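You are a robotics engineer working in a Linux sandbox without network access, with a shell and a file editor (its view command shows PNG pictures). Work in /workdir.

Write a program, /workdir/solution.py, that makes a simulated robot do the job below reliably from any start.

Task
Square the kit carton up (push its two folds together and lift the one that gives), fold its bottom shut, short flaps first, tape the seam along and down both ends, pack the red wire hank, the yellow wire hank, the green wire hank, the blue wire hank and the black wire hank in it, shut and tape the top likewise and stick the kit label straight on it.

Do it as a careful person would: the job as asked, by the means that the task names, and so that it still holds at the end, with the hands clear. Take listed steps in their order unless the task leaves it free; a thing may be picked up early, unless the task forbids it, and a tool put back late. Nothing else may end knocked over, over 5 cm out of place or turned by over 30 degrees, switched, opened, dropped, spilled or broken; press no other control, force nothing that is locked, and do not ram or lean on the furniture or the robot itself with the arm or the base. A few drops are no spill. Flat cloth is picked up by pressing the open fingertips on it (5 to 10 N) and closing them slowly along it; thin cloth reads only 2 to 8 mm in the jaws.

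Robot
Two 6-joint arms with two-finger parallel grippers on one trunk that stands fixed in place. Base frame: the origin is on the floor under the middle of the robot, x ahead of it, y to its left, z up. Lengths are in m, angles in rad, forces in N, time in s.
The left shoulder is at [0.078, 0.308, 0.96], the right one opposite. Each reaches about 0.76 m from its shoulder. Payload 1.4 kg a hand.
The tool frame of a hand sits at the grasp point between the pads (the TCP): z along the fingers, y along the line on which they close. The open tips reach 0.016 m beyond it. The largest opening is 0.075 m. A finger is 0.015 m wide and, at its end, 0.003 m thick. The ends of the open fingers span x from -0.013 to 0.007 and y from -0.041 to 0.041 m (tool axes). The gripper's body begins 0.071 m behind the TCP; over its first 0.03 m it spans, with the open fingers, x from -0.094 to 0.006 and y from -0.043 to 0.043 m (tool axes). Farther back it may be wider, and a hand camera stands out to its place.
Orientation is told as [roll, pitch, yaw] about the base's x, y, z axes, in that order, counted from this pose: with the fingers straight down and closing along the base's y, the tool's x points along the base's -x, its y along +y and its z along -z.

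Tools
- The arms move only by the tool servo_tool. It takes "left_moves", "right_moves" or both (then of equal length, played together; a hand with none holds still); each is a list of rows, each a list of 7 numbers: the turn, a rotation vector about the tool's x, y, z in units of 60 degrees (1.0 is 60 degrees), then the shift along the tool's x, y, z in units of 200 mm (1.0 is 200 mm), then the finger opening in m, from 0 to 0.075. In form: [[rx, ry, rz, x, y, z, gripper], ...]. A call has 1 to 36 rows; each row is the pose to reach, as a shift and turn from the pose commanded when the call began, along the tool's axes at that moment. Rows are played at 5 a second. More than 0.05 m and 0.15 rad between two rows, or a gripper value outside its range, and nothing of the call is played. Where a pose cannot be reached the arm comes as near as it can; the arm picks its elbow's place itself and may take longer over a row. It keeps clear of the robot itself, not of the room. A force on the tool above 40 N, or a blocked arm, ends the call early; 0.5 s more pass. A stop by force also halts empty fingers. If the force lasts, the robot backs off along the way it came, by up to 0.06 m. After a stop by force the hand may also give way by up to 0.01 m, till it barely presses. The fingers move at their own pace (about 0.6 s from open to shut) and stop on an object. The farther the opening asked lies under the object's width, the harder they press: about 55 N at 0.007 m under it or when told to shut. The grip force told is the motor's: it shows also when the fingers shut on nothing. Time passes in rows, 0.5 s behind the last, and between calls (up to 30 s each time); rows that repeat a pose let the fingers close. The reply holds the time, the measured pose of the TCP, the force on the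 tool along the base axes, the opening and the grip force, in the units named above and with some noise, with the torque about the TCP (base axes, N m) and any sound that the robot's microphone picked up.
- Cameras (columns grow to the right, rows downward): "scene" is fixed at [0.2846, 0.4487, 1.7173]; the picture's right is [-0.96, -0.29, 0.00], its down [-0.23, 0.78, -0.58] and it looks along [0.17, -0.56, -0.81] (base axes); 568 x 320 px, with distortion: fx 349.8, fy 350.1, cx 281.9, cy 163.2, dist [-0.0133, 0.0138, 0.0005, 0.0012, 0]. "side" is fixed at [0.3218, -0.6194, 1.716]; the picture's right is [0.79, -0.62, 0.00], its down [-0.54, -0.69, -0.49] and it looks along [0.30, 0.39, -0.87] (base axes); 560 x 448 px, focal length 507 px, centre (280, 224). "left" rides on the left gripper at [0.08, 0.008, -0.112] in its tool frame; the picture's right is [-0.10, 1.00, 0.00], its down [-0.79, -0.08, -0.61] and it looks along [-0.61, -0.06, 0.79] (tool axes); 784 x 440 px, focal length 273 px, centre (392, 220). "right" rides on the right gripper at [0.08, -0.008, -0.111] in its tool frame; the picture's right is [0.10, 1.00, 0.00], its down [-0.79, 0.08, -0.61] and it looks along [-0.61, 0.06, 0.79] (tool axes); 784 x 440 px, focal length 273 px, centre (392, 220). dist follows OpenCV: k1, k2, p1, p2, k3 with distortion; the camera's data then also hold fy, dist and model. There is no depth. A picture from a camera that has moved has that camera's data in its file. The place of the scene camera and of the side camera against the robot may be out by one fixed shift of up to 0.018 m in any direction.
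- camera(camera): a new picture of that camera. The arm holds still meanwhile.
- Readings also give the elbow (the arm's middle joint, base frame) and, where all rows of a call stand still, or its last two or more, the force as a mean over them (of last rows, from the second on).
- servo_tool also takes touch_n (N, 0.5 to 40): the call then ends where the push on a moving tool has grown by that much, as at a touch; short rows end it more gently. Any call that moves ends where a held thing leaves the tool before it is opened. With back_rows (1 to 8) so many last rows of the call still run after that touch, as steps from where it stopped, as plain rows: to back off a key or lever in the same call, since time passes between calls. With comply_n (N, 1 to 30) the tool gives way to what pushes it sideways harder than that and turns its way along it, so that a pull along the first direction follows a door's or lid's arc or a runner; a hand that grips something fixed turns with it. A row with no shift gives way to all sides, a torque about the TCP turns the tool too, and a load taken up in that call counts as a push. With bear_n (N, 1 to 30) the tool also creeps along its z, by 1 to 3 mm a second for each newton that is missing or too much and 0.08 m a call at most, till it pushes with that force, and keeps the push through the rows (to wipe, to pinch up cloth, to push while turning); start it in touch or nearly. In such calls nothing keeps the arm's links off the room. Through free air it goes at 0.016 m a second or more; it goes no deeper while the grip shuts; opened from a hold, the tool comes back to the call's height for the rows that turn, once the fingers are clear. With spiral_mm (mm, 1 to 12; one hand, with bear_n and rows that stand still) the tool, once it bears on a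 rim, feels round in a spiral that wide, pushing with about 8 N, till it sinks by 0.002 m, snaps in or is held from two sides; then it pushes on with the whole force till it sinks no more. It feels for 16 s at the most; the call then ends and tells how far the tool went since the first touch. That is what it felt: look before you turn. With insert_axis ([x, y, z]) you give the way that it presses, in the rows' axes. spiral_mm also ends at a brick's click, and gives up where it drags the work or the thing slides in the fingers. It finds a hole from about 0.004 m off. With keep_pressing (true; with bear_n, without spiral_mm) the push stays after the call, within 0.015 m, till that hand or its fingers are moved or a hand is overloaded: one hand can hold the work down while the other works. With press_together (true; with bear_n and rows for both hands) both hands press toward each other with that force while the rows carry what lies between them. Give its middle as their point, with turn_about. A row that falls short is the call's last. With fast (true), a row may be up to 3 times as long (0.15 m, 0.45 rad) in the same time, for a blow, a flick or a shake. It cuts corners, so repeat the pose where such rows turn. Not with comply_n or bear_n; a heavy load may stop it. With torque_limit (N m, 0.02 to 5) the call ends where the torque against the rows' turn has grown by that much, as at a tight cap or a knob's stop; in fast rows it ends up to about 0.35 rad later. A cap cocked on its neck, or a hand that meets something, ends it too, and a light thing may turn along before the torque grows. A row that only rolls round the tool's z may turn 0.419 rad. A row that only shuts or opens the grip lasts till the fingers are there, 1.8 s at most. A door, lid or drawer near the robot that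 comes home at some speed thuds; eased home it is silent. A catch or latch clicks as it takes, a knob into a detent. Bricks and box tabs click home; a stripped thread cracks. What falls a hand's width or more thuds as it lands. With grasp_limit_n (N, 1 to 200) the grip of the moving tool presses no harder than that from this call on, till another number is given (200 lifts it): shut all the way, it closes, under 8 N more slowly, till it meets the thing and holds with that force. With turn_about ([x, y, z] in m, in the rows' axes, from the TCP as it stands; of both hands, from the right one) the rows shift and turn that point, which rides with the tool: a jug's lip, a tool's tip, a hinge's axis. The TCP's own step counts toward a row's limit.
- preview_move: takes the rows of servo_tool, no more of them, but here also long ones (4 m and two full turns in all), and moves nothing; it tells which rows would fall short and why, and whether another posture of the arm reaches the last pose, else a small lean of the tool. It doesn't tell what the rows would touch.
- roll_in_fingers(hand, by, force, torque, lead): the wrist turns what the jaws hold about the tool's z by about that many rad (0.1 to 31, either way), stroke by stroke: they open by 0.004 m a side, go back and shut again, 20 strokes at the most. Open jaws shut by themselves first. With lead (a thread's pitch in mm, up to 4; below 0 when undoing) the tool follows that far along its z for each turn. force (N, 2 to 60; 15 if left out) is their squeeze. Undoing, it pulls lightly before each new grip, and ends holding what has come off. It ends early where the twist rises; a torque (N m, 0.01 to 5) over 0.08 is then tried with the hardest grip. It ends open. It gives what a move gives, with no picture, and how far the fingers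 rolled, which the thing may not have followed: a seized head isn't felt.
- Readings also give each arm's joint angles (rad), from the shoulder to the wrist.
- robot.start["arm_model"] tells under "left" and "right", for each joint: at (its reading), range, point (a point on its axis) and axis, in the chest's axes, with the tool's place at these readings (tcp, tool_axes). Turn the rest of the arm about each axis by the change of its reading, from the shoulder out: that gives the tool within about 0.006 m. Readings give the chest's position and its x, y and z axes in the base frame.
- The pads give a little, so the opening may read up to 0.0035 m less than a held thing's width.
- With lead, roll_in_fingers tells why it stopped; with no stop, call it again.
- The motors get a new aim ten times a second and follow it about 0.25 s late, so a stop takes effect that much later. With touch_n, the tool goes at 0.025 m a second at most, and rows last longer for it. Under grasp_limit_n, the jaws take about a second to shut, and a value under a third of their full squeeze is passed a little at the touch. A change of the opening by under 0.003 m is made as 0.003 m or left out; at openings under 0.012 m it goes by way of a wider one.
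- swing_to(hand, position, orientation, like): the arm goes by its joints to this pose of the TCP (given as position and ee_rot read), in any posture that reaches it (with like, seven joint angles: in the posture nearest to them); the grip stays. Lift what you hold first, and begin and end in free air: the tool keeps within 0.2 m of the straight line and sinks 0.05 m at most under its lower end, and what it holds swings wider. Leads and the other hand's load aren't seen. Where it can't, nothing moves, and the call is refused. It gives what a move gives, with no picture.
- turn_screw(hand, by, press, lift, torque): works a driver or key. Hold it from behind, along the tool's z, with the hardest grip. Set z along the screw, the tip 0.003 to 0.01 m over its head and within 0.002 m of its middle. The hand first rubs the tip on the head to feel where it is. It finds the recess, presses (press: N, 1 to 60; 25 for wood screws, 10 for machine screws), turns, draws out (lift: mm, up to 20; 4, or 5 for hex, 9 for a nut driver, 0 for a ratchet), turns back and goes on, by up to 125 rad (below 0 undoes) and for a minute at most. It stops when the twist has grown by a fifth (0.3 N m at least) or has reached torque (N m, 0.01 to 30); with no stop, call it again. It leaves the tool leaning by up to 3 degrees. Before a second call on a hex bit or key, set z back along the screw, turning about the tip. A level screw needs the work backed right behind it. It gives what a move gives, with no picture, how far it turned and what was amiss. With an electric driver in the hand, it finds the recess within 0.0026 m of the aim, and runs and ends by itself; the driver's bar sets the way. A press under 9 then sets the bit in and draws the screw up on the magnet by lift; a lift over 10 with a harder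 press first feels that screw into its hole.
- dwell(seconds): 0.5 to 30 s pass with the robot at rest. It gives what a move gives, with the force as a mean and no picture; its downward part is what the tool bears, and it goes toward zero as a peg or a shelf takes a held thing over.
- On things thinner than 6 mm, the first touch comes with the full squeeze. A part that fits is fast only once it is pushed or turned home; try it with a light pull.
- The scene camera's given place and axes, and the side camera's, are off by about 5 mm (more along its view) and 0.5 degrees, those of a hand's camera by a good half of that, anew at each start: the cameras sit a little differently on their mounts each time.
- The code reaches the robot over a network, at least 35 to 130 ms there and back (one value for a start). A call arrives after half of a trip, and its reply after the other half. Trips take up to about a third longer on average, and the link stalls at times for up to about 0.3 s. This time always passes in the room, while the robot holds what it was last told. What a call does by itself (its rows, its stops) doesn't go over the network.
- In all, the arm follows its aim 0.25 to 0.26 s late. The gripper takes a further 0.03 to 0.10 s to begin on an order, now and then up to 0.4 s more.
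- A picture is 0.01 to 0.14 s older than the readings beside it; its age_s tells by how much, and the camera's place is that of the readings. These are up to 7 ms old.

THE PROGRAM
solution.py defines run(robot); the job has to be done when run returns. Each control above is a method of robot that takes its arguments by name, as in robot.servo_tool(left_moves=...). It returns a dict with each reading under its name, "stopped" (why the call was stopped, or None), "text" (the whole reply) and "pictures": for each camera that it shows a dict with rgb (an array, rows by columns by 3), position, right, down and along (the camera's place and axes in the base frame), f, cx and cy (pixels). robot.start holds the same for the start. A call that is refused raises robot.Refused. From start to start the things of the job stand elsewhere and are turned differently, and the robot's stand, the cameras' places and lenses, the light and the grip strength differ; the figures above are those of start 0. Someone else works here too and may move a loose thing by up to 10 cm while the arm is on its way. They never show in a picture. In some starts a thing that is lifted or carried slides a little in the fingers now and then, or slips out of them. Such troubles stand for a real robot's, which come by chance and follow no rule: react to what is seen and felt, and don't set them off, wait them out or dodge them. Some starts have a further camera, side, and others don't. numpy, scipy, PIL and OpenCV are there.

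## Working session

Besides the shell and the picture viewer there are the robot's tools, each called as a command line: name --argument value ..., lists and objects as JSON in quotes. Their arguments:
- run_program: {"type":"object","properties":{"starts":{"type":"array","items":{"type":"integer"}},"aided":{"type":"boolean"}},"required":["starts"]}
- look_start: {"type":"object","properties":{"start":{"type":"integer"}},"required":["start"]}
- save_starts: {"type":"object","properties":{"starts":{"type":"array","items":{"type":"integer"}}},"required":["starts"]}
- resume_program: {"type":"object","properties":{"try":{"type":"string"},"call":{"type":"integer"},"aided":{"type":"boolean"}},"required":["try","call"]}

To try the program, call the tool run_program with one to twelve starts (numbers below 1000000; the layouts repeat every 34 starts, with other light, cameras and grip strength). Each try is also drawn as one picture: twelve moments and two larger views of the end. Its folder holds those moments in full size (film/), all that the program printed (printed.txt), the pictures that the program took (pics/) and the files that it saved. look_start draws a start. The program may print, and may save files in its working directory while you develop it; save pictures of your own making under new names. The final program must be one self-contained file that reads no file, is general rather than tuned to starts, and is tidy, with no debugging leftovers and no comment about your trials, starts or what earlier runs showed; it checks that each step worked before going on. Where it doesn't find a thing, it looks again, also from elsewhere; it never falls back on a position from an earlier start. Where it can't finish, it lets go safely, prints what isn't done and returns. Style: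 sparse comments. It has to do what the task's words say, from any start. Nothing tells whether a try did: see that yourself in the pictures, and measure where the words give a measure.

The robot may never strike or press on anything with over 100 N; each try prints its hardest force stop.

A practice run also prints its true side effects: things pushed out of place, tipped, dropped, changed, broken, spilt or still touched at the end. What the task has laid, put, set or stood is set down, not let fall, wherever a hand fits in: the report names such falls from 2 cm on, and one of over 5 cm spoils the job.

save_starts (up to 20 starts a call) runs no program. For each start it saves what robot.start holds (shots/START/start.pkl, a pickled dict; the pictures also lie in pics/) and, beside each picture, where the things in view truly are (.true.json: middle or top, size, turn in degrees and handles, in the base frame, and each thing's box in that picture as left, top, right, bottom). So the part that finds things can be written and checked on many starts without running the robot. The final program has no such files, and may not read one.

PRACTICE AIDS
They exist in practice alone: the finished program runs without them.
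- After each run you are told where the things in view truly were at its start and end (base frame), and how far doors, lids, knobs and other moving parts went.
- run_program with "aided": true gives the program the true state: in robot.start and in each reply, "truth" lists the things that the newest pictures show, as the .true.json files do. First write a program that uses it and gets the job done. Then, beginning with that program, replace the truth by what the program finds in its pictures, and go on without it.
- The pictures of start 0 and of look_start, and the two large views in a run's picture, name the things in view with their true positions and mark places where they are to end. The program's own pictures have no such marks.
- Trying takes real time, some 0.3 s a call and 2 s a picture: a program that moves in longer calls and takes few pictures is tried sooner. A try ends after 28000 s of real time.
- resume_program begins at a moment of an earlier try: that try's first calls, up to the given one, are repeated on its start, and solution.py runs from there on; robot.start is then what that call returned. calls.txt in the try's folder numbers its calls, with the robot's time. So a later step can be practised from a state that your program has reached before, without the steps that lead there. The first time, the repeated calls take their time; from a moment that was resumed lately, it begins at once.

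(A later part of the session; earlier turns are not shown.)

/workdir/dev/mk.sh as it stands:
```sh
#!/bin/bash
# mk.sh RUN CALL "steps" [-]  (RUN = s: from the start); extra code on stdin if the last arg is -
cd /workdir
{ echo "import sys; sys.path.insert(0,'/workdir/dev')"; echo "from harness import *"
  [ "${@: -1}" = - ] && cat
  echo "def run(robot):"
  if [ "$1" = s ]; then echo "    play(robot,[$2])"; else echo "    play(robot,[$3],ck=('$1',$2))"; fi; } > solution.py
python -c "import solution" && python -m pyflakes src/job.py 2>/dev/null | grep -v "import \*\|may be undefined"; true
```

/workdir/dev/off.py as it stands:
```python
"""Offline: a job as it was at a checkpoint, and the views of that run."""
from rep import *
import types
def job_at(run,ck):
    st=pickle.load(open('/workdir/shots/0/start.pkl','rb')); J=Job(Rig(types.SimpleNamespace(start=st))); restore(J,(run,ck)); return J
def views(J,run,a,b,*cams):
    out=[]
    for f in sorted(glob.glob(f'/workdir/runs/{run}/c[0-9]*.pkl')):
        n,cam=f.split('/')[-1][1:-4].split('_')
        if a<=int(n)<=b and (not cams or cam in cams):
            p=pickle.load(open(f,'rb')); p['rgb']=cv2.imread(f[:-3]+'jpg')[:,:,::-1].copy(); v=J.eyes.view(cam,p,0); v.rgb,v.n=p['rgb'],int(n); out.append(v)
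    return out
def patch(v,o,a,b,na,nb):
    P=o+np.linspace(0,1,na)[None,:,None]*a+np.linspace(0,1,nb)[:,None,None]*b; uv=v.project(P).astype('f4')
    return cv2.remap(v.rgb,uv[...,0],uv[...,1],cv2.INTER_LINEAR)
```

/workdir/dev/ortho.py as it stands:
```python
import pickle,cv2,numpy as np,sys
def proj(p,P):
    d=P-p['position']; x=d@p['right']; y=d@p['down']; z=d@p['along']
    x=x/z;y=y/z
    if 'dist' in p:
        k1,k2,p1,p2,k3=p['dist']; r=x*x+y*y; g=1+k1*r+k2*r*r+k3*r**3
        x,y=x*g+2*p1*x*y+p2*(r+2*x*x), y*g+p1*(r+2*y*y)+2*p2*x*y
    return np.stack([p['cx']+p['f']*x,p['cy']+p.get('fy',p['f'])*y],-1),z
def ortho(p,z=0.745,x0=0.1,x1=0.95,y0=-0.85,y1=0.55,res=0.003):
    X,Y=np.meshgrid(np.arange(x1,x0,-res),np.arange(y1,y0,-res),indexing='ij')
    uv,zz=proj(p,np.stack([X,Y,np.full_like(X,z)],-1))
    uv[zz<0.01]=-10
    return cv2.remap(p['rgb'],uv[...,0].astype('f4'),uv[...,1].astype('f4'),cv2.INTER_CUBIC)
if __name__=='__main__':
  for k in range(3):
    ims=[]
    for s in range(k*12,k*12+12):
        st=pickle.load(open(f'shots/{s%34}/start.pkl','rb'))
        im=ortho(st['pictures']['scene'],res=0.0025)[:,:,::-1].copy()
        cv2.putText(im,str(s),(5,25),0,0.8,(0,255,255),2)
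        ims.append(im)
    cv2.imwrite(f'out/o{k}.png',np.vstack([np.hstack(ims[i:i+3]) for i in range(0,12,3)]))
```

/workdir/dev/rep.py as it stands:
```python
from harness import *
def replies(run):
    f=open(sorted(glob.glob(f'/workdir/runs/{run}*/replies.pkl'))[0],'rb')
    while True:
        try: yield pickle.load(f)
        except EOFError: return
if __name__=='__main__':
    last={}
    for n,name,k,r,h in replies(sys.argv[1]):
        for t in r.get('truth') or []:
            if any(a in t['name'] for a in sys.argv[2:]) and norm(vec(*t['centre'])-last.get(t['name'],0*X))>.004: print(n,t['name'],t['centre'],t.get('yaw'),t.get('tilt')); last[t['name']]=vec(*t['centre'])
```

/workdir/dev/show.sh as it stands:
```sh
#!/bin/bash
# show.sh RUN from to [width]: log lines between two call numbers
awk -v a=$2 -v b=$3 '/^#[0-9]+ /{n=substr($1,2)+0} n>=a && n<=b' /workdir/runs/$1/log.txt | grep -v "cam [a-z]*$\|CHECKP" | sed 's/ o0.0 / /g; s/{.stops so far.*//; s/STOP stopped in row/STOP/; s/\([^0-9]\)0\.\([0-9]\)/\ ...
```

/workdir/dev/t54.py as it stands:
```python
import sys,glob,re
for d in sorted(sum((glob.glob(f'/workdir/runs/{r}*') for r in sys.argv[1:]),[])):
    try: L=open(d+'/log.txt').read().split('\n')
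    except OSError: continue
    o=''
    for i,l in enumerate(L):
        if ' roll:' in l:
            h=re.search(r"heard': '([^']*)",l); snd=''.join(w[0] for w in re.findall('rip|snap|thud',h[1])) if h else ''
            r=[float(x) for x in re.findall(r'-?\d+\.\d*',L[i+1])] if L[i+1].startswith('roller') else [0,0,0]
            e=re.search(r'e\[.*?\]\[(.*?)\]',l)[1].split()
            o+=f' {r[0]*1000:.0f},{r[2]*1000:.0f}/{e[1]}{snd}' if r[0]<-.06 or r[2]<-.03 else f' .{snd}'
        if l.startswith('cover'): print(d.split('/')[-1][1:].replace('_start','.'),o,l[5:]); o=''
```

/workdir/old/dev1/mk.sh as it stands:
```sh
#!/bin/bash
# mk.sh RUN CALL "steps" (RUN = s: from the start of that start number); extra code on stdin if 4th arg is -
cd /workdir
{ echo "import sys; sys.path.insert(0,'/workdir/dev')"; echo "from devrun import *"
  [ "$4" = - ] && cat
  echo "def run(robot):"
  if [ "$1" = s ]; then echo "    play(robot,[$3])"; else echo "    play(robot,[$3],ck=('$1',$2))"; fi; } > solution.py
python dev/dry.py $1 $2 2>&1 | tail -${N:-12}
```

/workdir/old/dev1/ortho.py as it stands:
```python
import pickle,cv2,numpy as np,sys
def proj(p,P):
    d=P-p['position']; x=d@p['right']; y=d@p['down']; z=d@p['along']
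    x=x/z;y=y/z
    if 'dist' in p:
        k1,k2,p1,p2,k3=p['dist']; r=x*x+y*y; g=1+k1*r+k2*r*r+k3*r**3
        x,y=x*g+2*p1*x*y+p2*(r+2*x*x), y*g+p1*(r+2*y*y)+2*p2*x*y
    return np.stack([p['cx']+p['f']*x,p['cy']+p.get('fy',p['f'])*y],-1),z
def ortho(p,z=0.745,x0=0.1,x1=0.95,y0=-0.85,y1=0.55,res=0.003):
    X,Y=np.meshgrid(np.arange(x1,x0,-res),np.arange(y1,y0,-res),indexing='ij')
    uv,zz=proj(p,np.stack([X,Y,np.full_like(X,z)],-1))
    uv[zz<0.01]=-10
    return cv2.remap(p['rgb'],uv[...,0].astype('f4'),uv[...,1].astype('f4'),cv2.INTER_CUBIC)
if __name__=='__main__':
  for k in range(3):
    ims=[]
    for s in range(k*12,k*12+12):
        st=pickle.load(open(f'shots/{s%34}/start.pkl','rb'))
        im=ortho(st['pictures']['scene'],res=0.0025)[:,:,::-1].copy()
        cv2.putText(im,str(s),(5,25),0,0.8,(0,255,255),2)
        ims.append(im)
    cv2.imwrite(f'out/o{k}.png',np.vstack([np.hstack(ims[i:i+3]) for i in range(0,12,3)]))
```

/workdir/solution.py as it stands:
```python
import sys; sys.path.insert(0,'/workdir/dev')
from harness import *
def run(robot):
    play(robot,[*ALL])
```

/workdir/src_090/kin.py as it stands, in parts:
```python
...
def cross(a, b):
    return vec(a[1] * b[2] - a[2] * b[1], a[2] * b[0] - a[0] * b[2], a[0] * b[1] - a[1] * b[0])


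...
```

```bash
cd /workdir/dev; cat t57.py; python t54.py 091 | cut -c1-260; ./show.sh 091_start43 186 200 150 | head -20; ls ../runs/091_start43/c1[5-9]*.jpg | xargs -n1 basename | tr '\n' ' '
```

```text
from off import *
# t57.py RUN:k ... : right and left pictures at the k-th tape check
ims=[]
for a in sys.argv[1:]:
    run,k=a.split(':'); L=open(f'/workdir/runs/{run}/log.txt').read().split('\n'); i=[i for i,l in enumerate(L) if l.startswith('cover')][int(k)]
    n=[int(l.split()[0][1:]) for l in L[:i] if l.startswith('#')][-1]; st=[float(x) for x in re.findall(r'-?\d+\.\d*',L[i-1])][:3]; up='upright' in L[i-1]
    J=job_at(run,18); J.eyes.carton=Carton('upright' if up else 'inverted',st,rad(st[2])); c,s,w=J.lid()
    v=views(J,run,n-3,n,'right')[-1]; a1=patch(v,c-.1*s+.075*w+.03*Z,-.15*w,-.14*Z,240,224)
    v=views(J,run,n-3,n,'left')[-1]; a2=patch(v,c+.125*s+.075*w,-.15*w,-.25*s,240,330)
    im=np.vstack([(np.clip(x/np.percentile(x,95),0,1.1)**.7*230).astype('u1') for x in (a2,a1)]); cv2.putText(im,a[4:],(14,14),0,.5,(255,255,0),1); ims.append(im)
cv2.imwrite('/workdir/out/a.png',np.hstack(ims)[:,:,::-1])
91.0  108,-64/1 . . . . -83,-4/2 -145,-12/4 -119,-47/1 -118,-92/3 -118,-72/0  0.0 -0.0044050515
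91.17  111,-63/0 .r .r .r .rr -83,-2/1rr -144,-6/3r -113,-45/1r -113,-87/1 -113,-70/-1s  1.0 0.358882
91.17  113,-65/0 .r .r .r .rr -87,-4/2rr -142,-4/3 -112,-43/0 -112,-82/0rsr -114,-74/-1s  1.0 0.3151865
91.18  113,-65/0 .r .r .r .rr -84,-4/2r -144,-9/3r -109,-39/0r -110,-86/1r -112,-73/-1s  1.0 0.3593834
91.18  115,-64/-1 .r .r .r .rr -87,-5/2rr -142,-5/4 -112,-42/0 -112,-82/0rsr -114,-74/-1s  1.0 0.26579165
91.24  111,-63/0 .r .r .r .rr -83,-2/1rr -146,-9/3r -114,-47/1r -114,-88/1r -114,-70/-1s  1.0 0.34373993
91.24  113,-65/0 .rsr .r .r .rr -84,-4/2r -140,-6/3r -111,-45/1r -112,-86/1rsr -114,-75/-1rs  1.0 0.25013307
91.35  110,-66/1 .r .r .r .rr -85,-3/2rr -145,-8/3r -116,-45/1r -115,-86/1r -115,-71/-1s  1.0 0.25411403
91.35  112,-61/0 .rsr .r .r .rr -84,-4/2rr -142,-4/3r -114,-45/1r -114,-82/1rsr -115,-73/-1r  1.0 0.24352202
91.35  112,-56/0 .r .r .r .rr -85,-6/2r -141,-7/4r -111,-42/0r -111,-81/0rsr -111,-74/-1s  1.0 0.24377021
91.43  109,-59/0 .r . . .srr -87,-5/2rr -146,-10/4r -112,-44/1 -113,-88/2r -114,-72/-1s  0.684 0.28342086
91.43  106,-61/1 .r . .sr .rr -85,-5/2r -143,-5/3r -112,-40/0r -114,-87/1r -116,-72/-1s  0.789 0.29074728
91.43  108,-58/0 .r .rr .r .rr -83,-5/2rr -143,-6/3r -108,-36/-1r -107,-84/0 -106,-74/-2s  1.0 0.27814072
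91.44  112,-62/0 .r .r .r .rr -86,-3/1rr -145,-10/3r -114,-46/1r -114,-88/2r -114,-71/-1s  1.0 0.31104293
91.49  113,-63/0 .r .r .r .rr -87,-6/2rr -147,-10/4 -108,-37/-1r -109,-83/0r -110,-75/-1s  1.0 0.225146
91.49  114,-64/0r .sr .r .r .rr -89,-8/3rr -142,-5/3 -109,-41/0 -110,-82/0rsr -113,-77/0s  1.0 0.24697915
91.55  113,-64/0 .r .r . .rr -78,-4/1rr -143,-8/3r -119,-52/2sr -118,-91/2 -116,-71/0s  1.0 0.030941099
91.55  112,-62/0 .r .r .r .rr -85,-1/2rr -141,-4/3r -117,-45/2r -118,-89/2r -112,-71/-1  1.0 0.24604796
91.55  114,-68/1 .r .r . .rr -86,-3/2rr -141,-4/3r -118,-49/2r -119,-89/2 -112,-71/-1  1.0 0.24370699
91.56  110,-65/0 .r .r .r .rr -81,-1/1rr -146,-10/4r -118,-47/2r -117,-89/2 -114,-68/-1  1.0 0.36911762
91.56  110,-62/0 . .r .r .rr -81,-1/1rr -142,-4/3r -116,-44/1r -117,-87/2r -112,-69/-1  1.0 0.35756302
91.56  113,-66/1 . .r .r .rr -80,1/0rr -142,-5/3r -119,-49/2r -120,-88/2 -112,-68/-1  1.0 0.34806994
91.59  112,-67/1 .r .r .r .rr -84,-5/2r -145,-8/3r -112,-43/0r -112,-85/1r -114,-73/0s  1.0 0.26664513
91.59  113,-63/0r .sr .r .r .rr -86,-6/2r -140,-5/3r -114,-47/1r -115,-86/1rsr -116,-75/0s  1.0 0.18426993
91.66  112,-67/0 .r .rr .r .rr -81,-5/1r -145,-12/4r -114,-45/2r -114,-88/2 -113,-69/-1  1.0 0.28174195
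91.66  113,-64/0 .r .r .r .rr -85,-6/2r -143,-10/4r -110,-35/-1r -110,-84/1r -112,-74/-1s  1.0 0.26111254
91.66  113,-67/0 .r .r .r .rr -85,-4/2r -145,-7/4r -111,-41/1 -108,-79/0 -108,-74/-2srs  1.0 -0.0015336126
91.66  112,-58/0 .r .r .r .rr -83,-6/1rr -144,-8/4r -115,-46/1 -109,-78/0sr -113,-74/-1s  1.0 0.0010372251
#186 put_gun_back:608  R[.435 -.474 .883] F[1 0 0] e[1 -2 -3][0 0 0]
#187 put_gun_back:608 swing_to R[.428 -.472 .879] F[2 -1 -2] e[-6 0 -7][0 2 0]
#188 put_gun_back:610  R[.432 -.474 .783] F[1 0 0] e[-2 -2 -3][-1 0 0]
#189 put_gun_back:611  R[.435 -.473 .786] F[7 -5 -9] e[1 -1 0][0 0 0]
#190 put_gun_back:612  R[.436 -.472 .765] F[0 -0 2] e[2 0 1][0 -1 0]
#191 put_gun_back:615  R[.435 -.472 .765] F[4 -3 -3] e[1 0 -1][0 0 0]
#192 put_gun_back:616  R[.434 -.47 .764] F[4 -3 -3] o.0598 e[0 2 -2][1 0 0]
#193 put_gun_back:617  R[.437 -.473 .889] F[-0 0 -4] o.0598 e[4 -1 3][0 -1 0]
#194 fly:95  L[.372 .006 1.125] F[2 -1 -3] e[0 -4 0][1 1 0] R[.306 -.173 1.003] F[2 -1 -4] o.0749 e[0 0 -1][0 0 0]
#195 fly:95 swing_to L[.37 .009 1.113] F[8 -10 8] e[-1 -1 -12][2 2 0]
Carton inverted [ .479 -.147] [-4 90 90 89 90 88] 159 [0   .11]
cover .684 .28342086
#200 fly:95  R[.3 -.301 1.002] F[0 1 4] o.0749 e[0 -1 2][0 0 0]
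c150_left.jpg c151_right.jpg c152_scene.jpg c153_side.jpg c156_left.jpg c157_right.jpg c158_scene.jpg c159_side.jpg c163_right.jpg c166_right.jpg c167_scene.jpg c196_left.jpg c197_right.jpg c198_scene.jpg c199_side.jpg 
```

```bash
cd /workdir; dev/mk.sh 091_start43 153 "'take_gun',(watch,('roll',),'left','side','scene'),'tape'"; cat solution.py; cat dev/crop.py
```

```text
import sys; sys.path.insert(0,'/workdir/dev')
from harness import *
def run(robot):
    play(robot,['take_gun',(watch,('roll',),'left','side','scene'),'tape'],ck=('091_start43',153))
import sys,cv2,numpy as np,glob,os,pickle
from ortho import proj
# crop.py run x y z half_m cols [numbers|cams] : pictures cut round a point
run=sorted(glob.glob(f'/workdir/runs/{sys.argv[1]}*'))[-1]; P=np.array(sys.argv[2:5],float); half=float(sys.argv[5]); cols=int(sys.argv[6]); sel=sys.argv[7:]
fs=sorted(glob.glob(run+'/c*.jpg'),key=lambda f:int(os.path.basename(f)[1:].split('_')[0])); ims=[]; S=min(500,1560//cols)
cams=[s for s in sel if s.isalpha()]; nums=[s.split('-') for s in sel if not s.isalpha()]
for f in fs:
    b=os.path.basename(f); n=int(b[1:].split('_')[0])
    if cams and not any(c in b for c in cams) or nums and not any(int(a[0])<=n<=int(a[-1]) for a in nums): continue
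    p=pickle.load(open(f[:-3]+'pkl','rb')); im=cv2.imread(f); al=P-p['position']; d=np.linalg.norm(al); al/=d
    r=np.cross(al,[0,0,1.]); r/=np.linalg.norm(r); dn=np.cross(al,r); g=np.linspace(-half,half,S)
    uv,z=proj(p,P+g[None,:,None]*r+g[:,None,None]*dn); uv[z<0.01]=-9
    o=cv2.remap(im,uv[...,0].astype('f4'),uv[...,1].astype('f4'),cv2.INTER_CUBIC); o=(np.clip(o/max(np.percentile(o,97),60),0,1.1)**0.8*225).astype('u1')
    cv2.putText(o,b[1:-4],(4,16),0,0.55,(0,255,255),1); ims.append(o)
while len(ims)%cols: ims.append(ims[0]*0)
cv2.imwrite('/workdir/out/a.png',np.vstack([np.hstack(ims[i:i+cols]) for i in range(0,len(ims),cols)]))
```

resume_program --try "091_start43" --call 153 --aided true

```text
start 43: the program ran to its end; ended at 282 s after 64 calls; force stops 0; side effects: tape gun is still touched; picture: runs/092_start43/film.png
truly, at the start (base frame, m): kit carton middle [0.485, -0.114, 0.742], turned -86.0 degrees; wire hank middle [0.388, 0.039, 0.753], turned 70.0 degrees; kit carton inside top [0.446, -0.117, 0.813], turned -86.0 degrees; wire hank middle [0.381, 0.135, 0.753], turned -161.0 degrees; wire hank middle [0.443, 0.31, 0.753], turned -176.0 degrees; wire hank middle [0.486, 0.184, 0.753], turned -25.0 degrees; wire hank middle [0.549, 0.293, 0.753], turned 98.0 degrees; kit label middle [0.596, 0.096, 0.815], turned -114.0 degrees; kit carton left bottom flap middle [0.406, -0.089, 0.748], turned to 0.0 degrees (shut 90.0, open 0.0); kit carton front bottom flap middle [0.404, -0.119, 0.742], turned to 0.0 degrees (shut 90.0, open 0.0); kit carton left wall middle [0.483, -0.084, 0.748], turned to 2.0 degrees (shut 90.0, open 0.0); kit carton back bottom flap middle [0.413, -0.259, 0.751], turned to 0.0 degrees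 (shut 90.0, open 0.0); kit carton right bottom flap middle [0.419, -0.289, 0.744], turned to -0.0 degrees (shut 90.0, open 0.0); kit carton back wall middle [0.494, -0.254, 0.751], turned to 178.0 degrees (shut 90.0, open 0.0); kit carton left top flap middle [0.561, -0.079, 0.748], turned to 0.0 degrees (shut 90.0, open 0.0); tote middle [0.518, 0.697, 0.782], turned -90.0 degrees
truly, at the end (base frame, m): kit carton middle [0.485, -0.073, 0.856], turned 175.0 degrees; wire hank middle [0.439, 0.073, 0.753], turned 136.0 degrees; kit carton inside top [0.479, -0.145, 0.896], turned 175.0 degrees; wire hank middle [0.381, 0.135, 0.753], turned -161.0 degrees; wire hank middle [0.443, 0.31, 0.753], turned -176.0 degrees; wire hank middle [0.486, 0.184, 0.753], turned -25.0 degrees; wire hank middle [0.549, 0.293, 0.753], turned 98.0 degrees; kit label middle [0.596, 0.096, 0.815], turned -114.0 degrees; red tape gun middle [0.317, -0.133, 1.094], turned -6.0 degrees; kit carton front bottom flap middle [0.482, -0.109, 0.902], turned to 90.6 degrees (shut 90.0, open 0.0); kit carton right bottom flap middle [0.413, -0.139, 0.896], turned to 94.2 degrees (shut 90.0, open 0.0); kit carton right wall middle [0.377, -0.137, 0.856], turned to 89.9 degrees (shut 90.0, open 0.0); kit carton left bottom flap middle [0.545, -0.15, 0.896], turned to 94.3 degrees (shut 90.0, open 0.0); kit carton back bottom flap middle [0.476, -0.181, 0.902], turned to 90.5 degrees (shut 90.0, open 0.0); kit carton front top flap middle [0.484, -0.074, 0.775], turned to 1.6 degrees (shut 90.0, open 0.0); kit carton left wall middle [0.58, -0.153, 0.856], turned to 89.9 degrees (shut 90.0, open 0.0)
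truly, parts that move: kit carton left bottom flap turns from 90 (shut) to 0 (open) degrees: 0 at the start, 0 to 158.7 on the way, 94.3 at the end; kit carton front bottom flap turns from 90 (shut) to 0 (open) degrees: 0 at the start, -2.7 to 90.6 on the way, 90.6 at the end; kit carton left wall turns from 90 (shut) to 0 (open) degrees: 2 at the start, 2 to 135 on the way, 89.9 at the end; kit carton back bottom flap turns from 90 (shut) to 0 (open) degrees: 0 at the start, -23.3 to 90.9 on the way, 90.5 at the end; kit carton right bottom flap turns from 90 (shut) to 0 (open) degrees: -0 at the start, -0 to 156.7 on the way, 94.2 at the end; kit carton back wall turns from 90 (shut) to 0 (open) degrees: 178 at the start, 45 to 178 on the way, 90 at the end; kit carton left top flap turns from 90 (shut) to 0 (open) degrees: 0 at the start, 0 to 0 on the way, 0 at the end; kit carton front top flap turns from 90 (shut) to 0 (open) degrees: 0 at the start, -1 to 1.6 on the way, 1.6 at the end
```

```bash
cd /workdir/dev; ./show.sh 092_start43 165 220 150 | head -40; python crop.py 092 .53 -.15 .92 .11 5 left
```

```text
#165 take_gun:593  R[.437 -.472 .971] F[-0 0 -9] e[2 0 5][0 -1 0]
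#166 take_gun:594  R[.551 -.155 1.128] F[-13 1 -12] e[1 4 -2][0 0 0]
slid 8.234
== watch ('roll',) left side scene
== tape
#169 tape:648  R[.588 -.161 1.045] F[-18 4 -10] e[0 2 -7][1 1 0]
#170 tape:649  R[.586 -.162 1.061] F[11 -0 -3] e[-1 2 9][0 -1 0]
#171 tape:649  R[.588 -.162 1.051] F[1 -0 1] e[0 1 -1][0 0 0]
#172 brace:646  L[.428 -.155 .917] F[-1 1 0] e[7 -2 2][-2 -1 1] STOP 2 (left hand): blocked | FBF=81 KBF=87 LBF=95 RBF=94
#173 brace:647  L[.429 -.153 .913] F[-0 -1 6] e[0 3 -4][1 0 1]  | KBF=90
#174 roll:640  R[.569 -.158 1.054] F[16 -1 -2] e[0 3 2][1 1 0]  | FBF=83 C[.487, -.075, .857] yaw176.0 tilt90
roller [ .108  .006 -.064]
#178 roll:640  R[.521 -.159 1.127] F[14 -4 2] e[1 -1 3][0 0 0] <rip>
roller [ .093 -.002  .015]
#182 roll:640  R[.482 -.16 1.107] F[7 -3 6] e[-1 -7 -3][-1 2 -2]
roller [ .054 -.015 -.005]
#186 roll:640  R[.45 -.151 1.102] F[9 -6 6] e[6 -10 -5][-2 1 -3]
roller [ .035 -.014 -.005]
#190 tape:657  L[.418 -.08 .911] F[-1 -0 16] e[-2 3 -4][0 0 -1] <snap, rip>  | FBF=91 FTF=2
#191 roll:640  R[.356 -.124 1.094] F[6 -3 7] e[-6 1 -2][1 2 0] <rip, rip>
roller [-.039  .015 -.006]
#195 roll:640  R[.283 -.123 1.079] F[4 -3 6] e[-5 0 -2][1 2 1] <rip>
roller [-.087  .009 -.006]
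#199 roll:640  R[.217 -.121 1.071] F[4 -4 0] e[-7 0 -3][1 3 1] <rip>
roller [-.144  .004 -.008]
#203 brace:646  L[.415 -.083 .911] F[1 0 15] e[-5 1 -4][0 0 -1]
#204 roll:640  R[.242 -.128 1.028] F[-2 -0 2] e[2 -3 -4][-1 1 -1] <rip>
roller [-.111 -.01  -.045]
#208 roll:640  R[.243 -.124 .989] F[-3 -6 2] e[3 -5 -5][-1 2 -1] <rip>
roller [-.112 -.008 -.086]
#212 roll:640  R[.272 -.117 1.022] F[-12 4 -10] e[-4 3 4][1 -1 1] <snap>
roller [-.114  .015 -.073]
#216 tape:669  R[.277 -.127 1.138] F[-5 5 -13] e[-1 0 0][0 -1 1]
#217 let_go_of_lid:554  L[.436 .042 1.038] F[-12 4 -6] e[1 0 -1][2 0 1]  | LW=90 C[.485, -.073, .856] yaw175.0 tilt90
heard True 1
```

View /workdir/out/a.png

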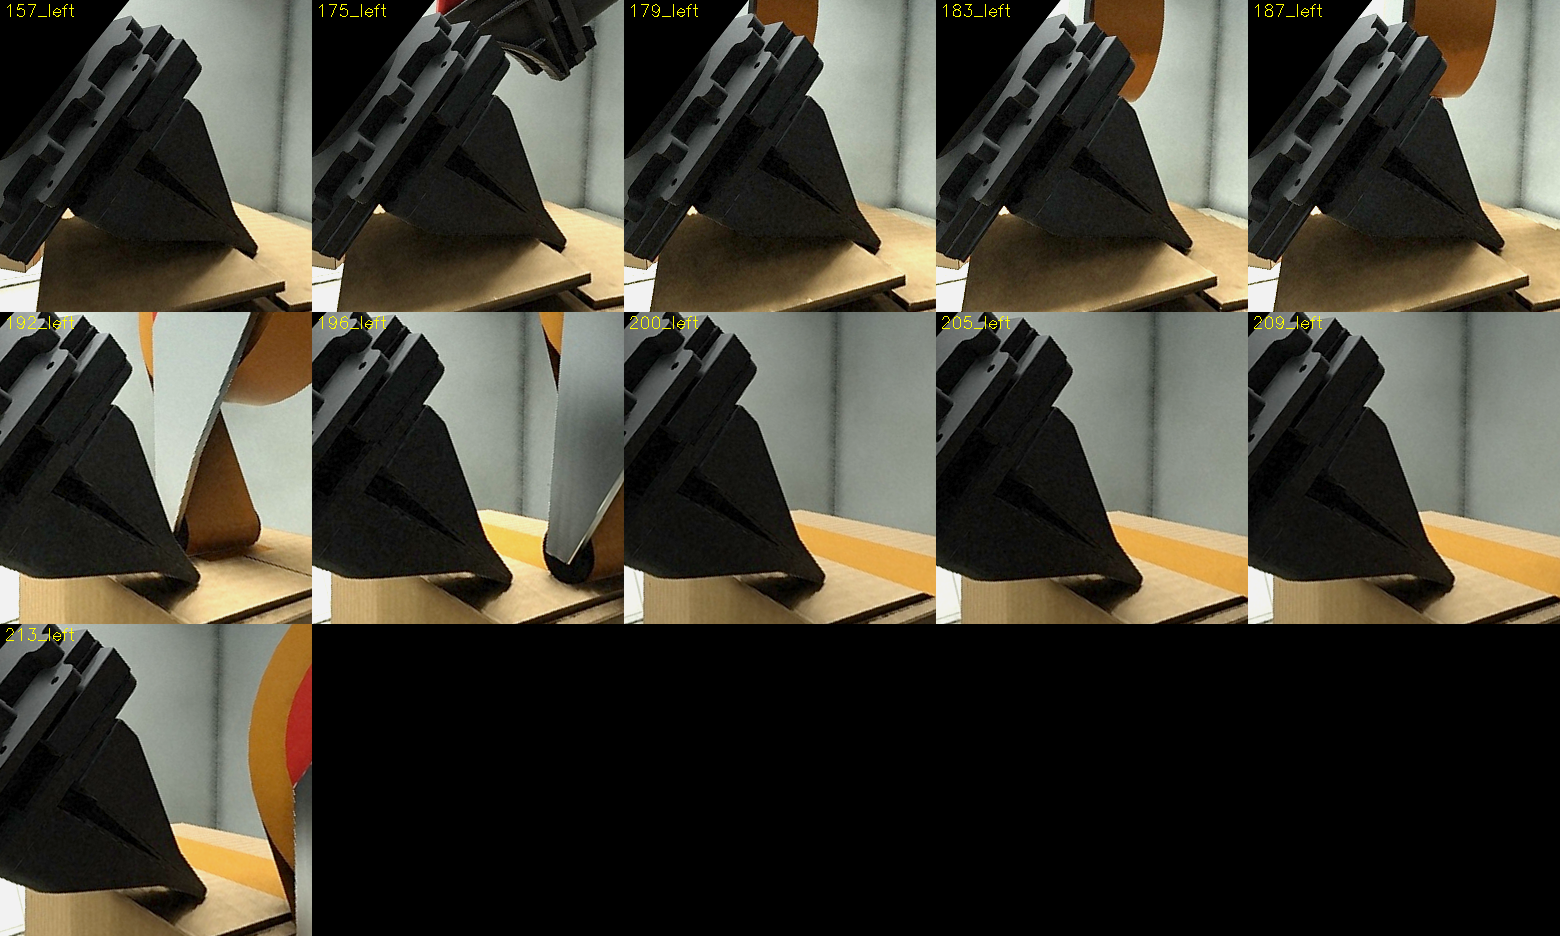

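```bash
cd /workdir/dev; python crop.py 092 .53 -.15 .90 .09 4 scene side 174-198
```

```text
(no output)
```

View /workdir/out/a.png

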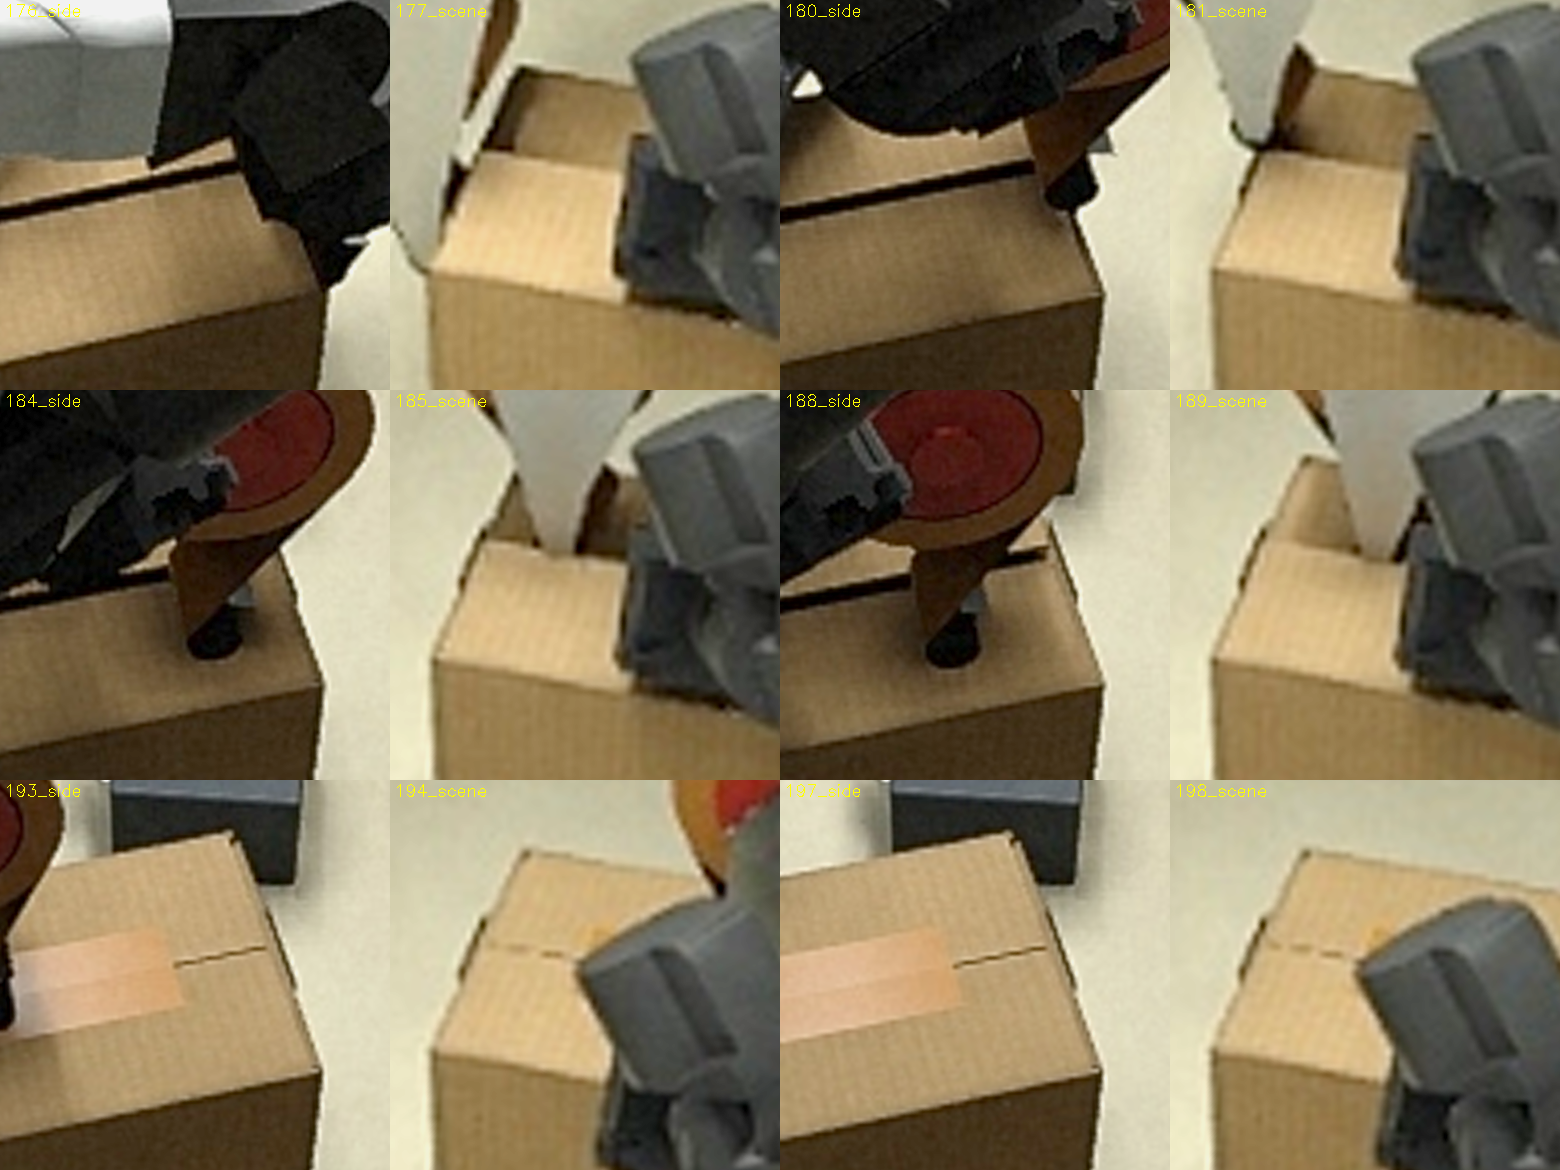

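```bash
cd /workdir/dev; for s in 55 56 66; do echo == $s; grep -h "tape:669\|let_go_of_lid" ../runs/091_start$s/log.txt | grep -o "^#[0-9]*\|heard.*}" | tr '\n' ' '; echo; done; cat gunerr.py; for s in 0 17 18 24 35 43 44 49 55 56 59 66; do echo -n "$s: "; grep "fold_long:540" ../runs/091_start$s/log.txt | grep -o "[FK][BT]F=[0-9]*" | tr '\n' ' '; echo; done
```

```text
== 55
#168 #169 #223 #224 #274 #275 
== 56
#198 heard': 'snap'} #199 #256 heard': 'snap'} #257 #313 heard': 'snap'} #314 
== 66
#240 heard': 'snap'} #241 #298 #299 #526 #527 #585 #586 
from vis import *
from job import *
for r in replies(sys.argv[1]):
    h=r[4]['right']
    for t in r[3].get('truth') or []:
        if 'gun' in t['name'] and h['weight'] and r[1]!='camera':
            G=h['rot']@GUN_HAND.T; o=h['pos']-G@GRIP; c=o+G@vec(-.0345,-.008,.029)
            print(r[0],'roller',(o+G@ROLLER).round(3),'true-read',((t['centre']-c)*1000).round(),'tilt',t['tilt'],round(np.degrees(np.arccos(G[2,2]))),'low',t['foot_top_z'])
0: FBF=83 
17: FBF=83 KTF= FTF=86 
18: FBF=85 KTF=86 
24: FBF=84 FTF=85 
35: FBF=82 FTF=85 
43: FBF=84 FTF=87 
44: FBF=87 KTF= 
49: FBF=84 KTF= KTF=86 
55: FBF=84 
56: FBF=84 KTF= 
59: FBF=84 FTF=86 
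66: FBF=84 FTF=86 
```

```bash
cd /workdir/dev; python - <<'E'
import cv2,numpy as np
a=[cv2.imread(f'/workdir/runs/092_start43/{n}') for n in ('c164_right.jpg','c167_right.jpg')]
cv2.imwrite('/workdir/out/a.png',np.hstack(a))
E
grep -n "def butt" -A16 ../src/see.py
```

```text
571:    def butt(self):
572-        """Where the gripped handle's end shows in the right hand's picture, and how large (px)."""
573-        rows, columns = np.nonzero(morph(self.look('right')[0].masks['red'], cv2.MORPH_OPEN, 8))
574-        return vec(np.median(rows), np.median(columns), np.sqrt(len(rows))) if len(rows) else 0 * X
575-
576-    def see_hank(self, colour, cameras):
577-        for name in cameras:
578-            found = [p for uv, p in self.look(name)[0].hanks(colour) if p[0] > self.front and p[1] < self.side]
579-            if found:
580-                self.hanks[colour] = min(found, key=lambda p: norm(p - self.hanks.get(colour, p)))
581-                return True
582-        return False
583-
584-    def survey(self, shots):
585-        """Calibrate cameras and arms on the things that lie about, and map the table. True if the views agree."""
586-        self.fix = {name: np.zeros(15 if name in SIDES else 6) for name in [*SIDES, *self.fixed]}
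587-        self.tint, self.hanks = {}, {}
```

View /workdir/out/a.png

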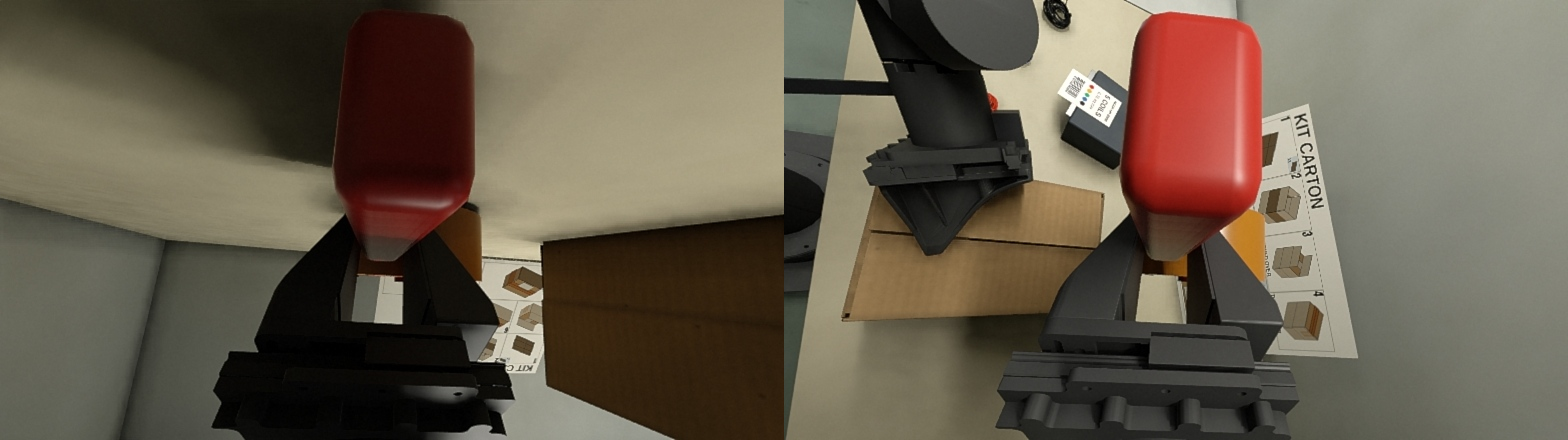

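```bash
cd /workdir/dev; cat off.py; python - <<'E'
from rep import *
for s in (0,17,18,24,35,43,44,49,55,56,59,66):
    log={int(l.split()[0][1:]):l.split()[2] for l in open(f'/workdir/runs/091_start{s}/log.txt') if l.startswith('#') and len(l.split())>2}
    o=''
    for n,name,k,r,H in replies(f'091_start{s}'):
        if log.get(n)=='tape:648':
            h=H['right']; g=[t for t in r.get('truth') or [] if 'gun' in t['name']]; b=[t for t in r.get('truth') or [] if t['name']=='kit carton']
            if g:
                t=g[0]; G=h['rot']@GUN_HAND.T; og=h['pos']-G@GRIP; c=og+G@vec(-.0345,-.008,.029); w=-G[:,2]*LEVEL; sdir=cross(w,Z)
                d=(vec(*t['centre'])-c)*1000
                o+=f" | s{d@sdir:.0f} w{d@w:.0f} z{d[2]:.0f} tilt{t['tilt']-np.degrees(np.arccos(G[2,2])):.1f}"
    print(s,o)
print(g[0])
E
```

```text
"""Offline: a job as it was at a checkpoint, and the views of that run."""
from rep import *
import types
def job_at(run,ck):
    st=pickle.load(open('/workdir/shots/0/start.pkl','rb')); J=Job(Rig(types.SimpleNamespace(start=st))); restore(J,(run,ck)); return J
def views(J,run,a,b,*cams):
    out=[]
    for f in sorted(glob.glob(f'/workdir/runs/{run}/c[0-9]*.pkl')):
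        n,cam=f.split('/')[-1][1:-4].split('_')
        if a<=int(n)<=b and (not cams or cam in cams):
            p=pickle.load(open(f,'rb')); p['rgb']=cv2.imread(f[:-3]+'jpg')[:,:,::-1].copy(); v=J.eyes.view(cam,p,0); v.rgb,v.n=p['rgb'],int(n); out.append(v)
    return out
def patch(v,o,a,b,na,nb):
    P=o+np.linspace(0,1,na)[None,:,None]*a+np.linspace(0,1,nb)[:,None,None]*b; uv=v.project(P).astype('f4')
    return cv2.remap(v.rgb,uv[...,0],uv[...,1],cv2.INTER_LINEAR)
0  | s-2 w5 z-5 tilt9.4
17  | s-3 w1 z2 tilt-0.6 | s-2 w-1 z4 tilt-0.5
18  | s-2 w-2 z2 tilt-0.6 | s-1 w-3 z1 tilt-0.2
24  | s-3 w2 z-0 tilt-0.3 | s-3 w-2 z2 tilt-0.2
35  | s-5 w4 z-1 tilt-0.1 | s-4 w3 z-1 tilt-0.4 | s-7 w3 z-0 tilt0.0
43  | s-3 w4 z1 tilt-0.4 | s-2 w3 z2 tilt-0.4 | s-3 w3 z2 tilt-0.7 | s-1 w0 z3 tilt-0.2
44  | s-4 w0 z-3 tilt0.8
49  | s-6 w-2 z4 tilt0.5 | s-5 w-6 z5 tilt-0.2
55  | s-0 w8 z-1 tilt2.8 | s-0 w4 z-4 tilt-0.1 | s-0 w7 z-3 tilt-0.1
56  | s1 w1 z-5 tilt-0.3 | s0 w0 z-4 tilt0.5 | s1 w2 z-6 tilt-0.1
59  | s-1 w6 z2 tilt-0.6 | s1 w3 z2 tilt-0.2
66  | s-3 w-4 z1 tilt0.6 | s-4 w-3 z3 tilt-0.4 | s-2 w-7 z-1 tilt0.5 | s-5 w-5 z-1 tilt0.4
{'name': 'red tape gun', 'centre': [0.66, -0.228, 0.925], 'size': [0.307, 0.125, 0.058], 'yaw': 4.0, 'tilt': 92, 'foot_top_z': [0.758, 1.092], 'handles': [[0.608, -0.23, 1.005]]}
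```

```bash
cd /workdir; sed -n 175,420p src/see.py
```

```text
    return vec(*centre[:2]), top, along[:2], vec(*half), radius


def clearance(points, blocks):
    """Each point's distance from the nearest block (below 0: within)."""
    def distance(d):
        return np.linalg.norm(np.maximum(d, 0), axis=-1) + np.minimum(d.max(-1), 0)
    least = np.ones(points.shape[:-1])
    for centre, top, along, half, radius in blocks:
        side = distance(np.abs((points[..., :2] - centre) @ np.array([along, (-along[1], along[0])]).T) - half) - radius
        least = np.minimum(least, distance(np.stack([side, points[..., 2] - top], -1)))
    return least


TRUNK = [block(vec(-0.135, 0), 0.86, X, (0.3, 1))] + [block(vec(0.06, 0.3 * side), 1.02, radius=0.056) for side in (1, -1)]


class Model:
    """Convex parts of one colour. state: x, y, heading, then what else of its shape is fitted."""
    colour, spread, least, most = 'card', (), 25, 0.25

    def __init__(self, *state):
        self.state = vec(*state)

    def parts(self, state):
        return [part @ turn(Z, -state[2]) + at_height(state, TABLE) for part in self.shape(state[3:])]

    @property
    def origin(self):
        return at_height(self.state, TABLE)

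    @property
    def axes(self):
        return turn(Z, self.state[2])

    def along(self, toward=X):
        """Its long axis, the way round that points toward that direction."""
        return self.axes[:, 0] * (1 if self.axes[:, 0] @ toward >= 0 else -1)

    def gap(self, other):
        """About how far its parts lie from the other's."""
        return norm(self.origin - other.origin) + 0.12 * abs(wrap(self.state[2] - other.state[2], np.pi))

    def masks(self, view):
        own = view.masks[self.colour]
        return own, ~own & (view.bright > 0.3)

    def outline(self, view, reach):
        """Points on the outline (as pairs of corners and a share), their normals, and that edge in the picture."""
        parts = self.parts(self.state)
        corners = np.vstack(parts)
        uv, first, hulls, marks = view.project(corners), 0, [], []
        for part in parts:
            a = first + cv2.convexHull(uv[first:first + len(part)].astype('f4'), returnPoints=False).ravel()
            b = np.roll(a, -1)
            first += len(part)
            if view.depth(part).min() > 0.02:
                length = np.hypot(*(uv[b] - uv[a]).T) + 1e-9
                normals = (uv[b] - uv[a])[:, ::-1] * (1, -1) / length[:, None]
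                hulls.append((normals, (normals * uv[a]).sum(1)))
                for i, j, n, count in zip(a, b, normals, np.minimum(np.round(length / 7), 14).astype(int)):
                    marks += [(i, j, (k + 0.5) / count, *n) for k in range(count)]
        marks = np.array(marks).reshape(-1, 5)
        uv, normals = view.project(between(corners, marks)), marks[:, 3:]
        seen = view.inside(uv, 3)
        for sides, offsets in hulls:
            seen &= ((uv + 0.3 * normals) @ sides.T > offsets).any(1)
        marks, uv = marks[seen], uv[seen]
        steps = np.arange(-reach - 2, reach + 3.6, 0.5)
        line = uv[:, None] + steps[:, None] * marks[:, None, 3:]
        own, behind = (view.sample(mask, line) & view.inside(line) for mask in self.masks(view))
        edge = own[:, :-11] & own[:, 2:-9] & own[:, 4:-7] & ~own[:, 5:-6] & behind[:, 9:-2] & behind[:, 11:]
        nearest = np.where(edge, np.abs(steps[4:-7]), 1e3).argmin(1)
        found = line[np.arange(len(line)), nearest + 4] + 0.25 * marks[:, 3:]
        return marks[edge.any(1)], found[edge.any(1)]

    def cover(self, views):
        """A function of the state: its own colour less the background within the outline, in shares of all seen."""
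        maps = []
        for view in views:
            own, behind = self.masks(view)
            maps.append(cv2.resize(own.astype('f4') - behind, None, fx=0.5, fy=0.5, interpolation=cv2.INTER_AREA))
        sizes = None

        def score(state):
            nonlocal sizes
            parts, sums = self.parts(state), []
            for view, values in zip(views, maps):
                canvas = np.zeros(values.shape, 'u1')
                for part in parts:
                    uv = np.clip(view.project(part) * 4 - 2, -3e4, 3e4).astype('i4')
                    cv2.fillConvexPoly(canvas, cv2.convexHull(uv), 1, cv2.LINE_8, 3)
                sums.append(cv2.mean(values, canvas)[0] * cv2.countNonZero(canvas))
            if sizes is None:
                sizes = vec(*[(v.f[0] / max(norm(self.origin - v.at), 0.3)) ** 2 / 4 for v in views])
            return float((sums / sizes).mean())
        return score

    def search(self, views, turns=(0,), step=0.03):
        """Slide and turn the model till it covers most of its colour."""
        score, results = self.cover(views), []
        moves = np.eye(3, len(self.state)) * vec(1, 1, 9)[:, None]

        def climb(state, sizes):
            best = score(state)
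            for size in sizes:
                for _ in range(6):
                    value, k = max((score(state + size * m), k) for k, m in enumerate([*moves, *-moves]))
                    if value <= best:
                        break
                    best, state = value, state + size * [*moves, *-moves][k]
            return best, state
        for angle in turns:
            results.append(climb(self.state + angle * moves[2] / 9, (step, step / 2)))
        self.score, self.state = climb(max(results, key=lambda r: r[0])[1], (step / 4, step / 8))
        return self

    def refine(self, views, reaches=(8, 4, 2)):
        """Fit the outline to the pictures' edges."""
        guess, spread = self.state, np.r_[0.03, 0.03, 0.2, self.spread]
        for reach in reaches:
            edges = [(view, *self.outline(view, reach)) for view in views]

            def misses(x):
                corners = np.vstack(self.parts(guess + x * spread))
                return np.concatenate([edge_misses(corners, *e) for e in edges]) / 2
            x, errors = fit(misses, (self.state - guess) / spread, 0.15 * reach + 0.2)
            self.state = guess + x * spread
        self.support = int((errors < 0.75).sum())
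        return self

    def misfit(self, views):
        """The shares of background within the outline and of its own colour just outside."""
        within, around = np.ones(2), np.ones(2)
        for view in views:
            canvas = np.zeros(view.bright.shape, 'u1')
            for part in self.parts(self.state):
                cv2.fillConvexPoly(canvas, cv2.convexHull(np.clip(view.project(part).round(), -3e4, 3e4).astype('i4')), 1)
            own, behind = self.masks(view)
            inner = morph(canvas, cv2.MORPH_ERODE, 2)
            ring = morph(canvas, cv2.MORPH_DILATE, 6) & ~morph(canvas, cv2.MORPH_DILATE, 2)
            within += behind[inner].sum(), own[inner].sum()
            around += own[ring].sum(), behind[ring].sum()
        return within[0] / within.sum(), around[0] / around.sum()


def between(corners, marks):
    a, b = corners[marks[:, 0].astype(int)], corners[marks[:, 1].astype(int)]
    return a + (b - a) * marks[:, 2:3]


def edge_misses(corners, view, marks, found):
    return ((view.project(between(corners, marks)) - found) * marks[:, 3:]).sum(1)


class Carton(Model):
    """Beyond its pose, the state holds the angle at the folds and those of the short and long flaps that point up."""
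    RESTS = {'lying': np.eye(3), 'inverted': turn(X, -np.pi / 2), 'upright': turn(X, np.pi / 2), 'on end': turn(Y, np.pi / 2)}

    def __init__(self, rest, middle, angle, walls=90, short=0, long=0, sealed=False, give=(8, 8, 8)):
        super().__init__(*middle[:2], angle, *rad([walls, short, long, short, long]))
        self.rest, self.sealed, self.spread = rest, sealed, rad([*give, *give[1:]])

    def shape(self, angles):
        walls = X * np.cos(angles[0]) + Z * np.sin(angles[0])
        inward = cross(Y, walls)
        lift = BOARD / 2 * np.cos(angles[0]) ** 2 * Z
        panels = [(-WIDE / 2 * walls - lift, X, Z), (-LONG / 2 * X + lift, walls, inward),
                  (WIDE / 2 * walls + lift, X, -Z), (LONG / 2 * X - lift, walls, -inward)]
        parts = []
        for k, (middle, along, inward) in enumerate(panels):
            width, hinge = (WIDE, HIGH / 2 - BOARD) if k % 2 else (LONG, HIGH / 2)
            parts.append(brick(middle, (width / 2, hinge, BOARD / 2), np.array([along, Y, inward])))
            for end in (-1, 1):
                angle = angles[(2, 1, 4, 3)[k]] if (end < 0) == (self.rest == 'inverted') else np.pi / 2 * self.sealed
                out = end * Y * np.cos(angle) + inward * np.sin(angle)
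                parts.append(brick(middle + end * hinge * Y + FLAP / 2 * out, (width / 2 - 0.002, FLAP / 2, BOARD / 2),
                                   np.array([along, out, cross(along, out)])))
        parts = np.array(parts) @ self.RESTS[self.rest].T
        return parts - parts[..., 2].min() * Z

    def flap(self, side):
        """Where the state holds the flap that points up on that side."""
        x, y = side @ self.axes[:, :2]
        return (6 if x > 0 else 4) if abs(x) > abs(y) else 5 if (y < 0) == (self.rest == 'inverted') else 7

    def bend(self, side):
        """How far that flap is bent in, if it is more than a little."""
        angle = self.state[self.flap(side)]
        return angle * (angle > rad(12))

    def blocks(self):
        corners = self.shape(self.state[3:]).reshape(-1, 3)
        return [block(self.origin, TABLE + corners[:, 2].max(), self.along(), np.abs(corners[:, :2]).max(0))]


class Gun(Model):
    """The tape gun on its side: the red core of its roll, at the origin, and its red handle."""
    colour, least, most = 'red', 15, 0.35

    def shape(self, _):
        core = np.array([0.037 * az(a) + 0.054 * Z for a in np.arange(20) * np.pi / 10])
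        return core, brick(vec(-0.125, -0.025, 0.03), (0.063, 0.01, 0.015))

    def blocks(self):
        return [block(self.origin + self.axes @ middle, TABLE + 0.058, self.along(), half, radius) for middle, half, radius in
                ((0 * X, (0, 0), 0.056), (vec(-0.035, -0.025, 0), (0.155, 0.012), 0), (vec(0.09, -0.045, 0), (0.02, 0.02), 0.012))]


class Label(Model):
    colour, height, least, most = 'white', LABEL_Z, 10, 0.45

    def shape(self, _):
        return [brick((self.height - TABLE) * Z, (0.045, 0.028, 0.0002))]

    def masks(self, view):
        own = morph(view.masks['white'], cv2.MORPH_CLOSE, 2)
        return own, ~own & (view.bright > 0.15)

    def blocks(self):
        return [block(self.origin + 0.038 * self.axes[:, 0], LABEL_Z, self.along(), (0.06, 0.06)),
                block(self.origin, LABEL_Z, self.along(), (0.045, 0.028))]


def votes(views, mask, z):
    """For each cell of the level z: how many views show that colour there."""
    return sum(view.shows(mask, GRID + z * Z).astype('f4') for view in views)


def peak(values):
    return GRID[np.unravel_index(np.argmax(values), values.shape)]


def near(p, radius):
    return np.linalg.norm((GRID - p)[..., :2], axis=-1) < radius


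def agreed(points, radius):
    """Indices of the largest group of points that lie together."""
    gaps = np.array([[norm(a - b) for a in points] for b in points])
    return np.flatnonzero(gaps[np.argmax(np.exp(-(gaps / radius) ** 2).sum(1))] < 1.5 * radius)


class Eyes:
    def __init__(self, rig):
        self.rig = rig
```

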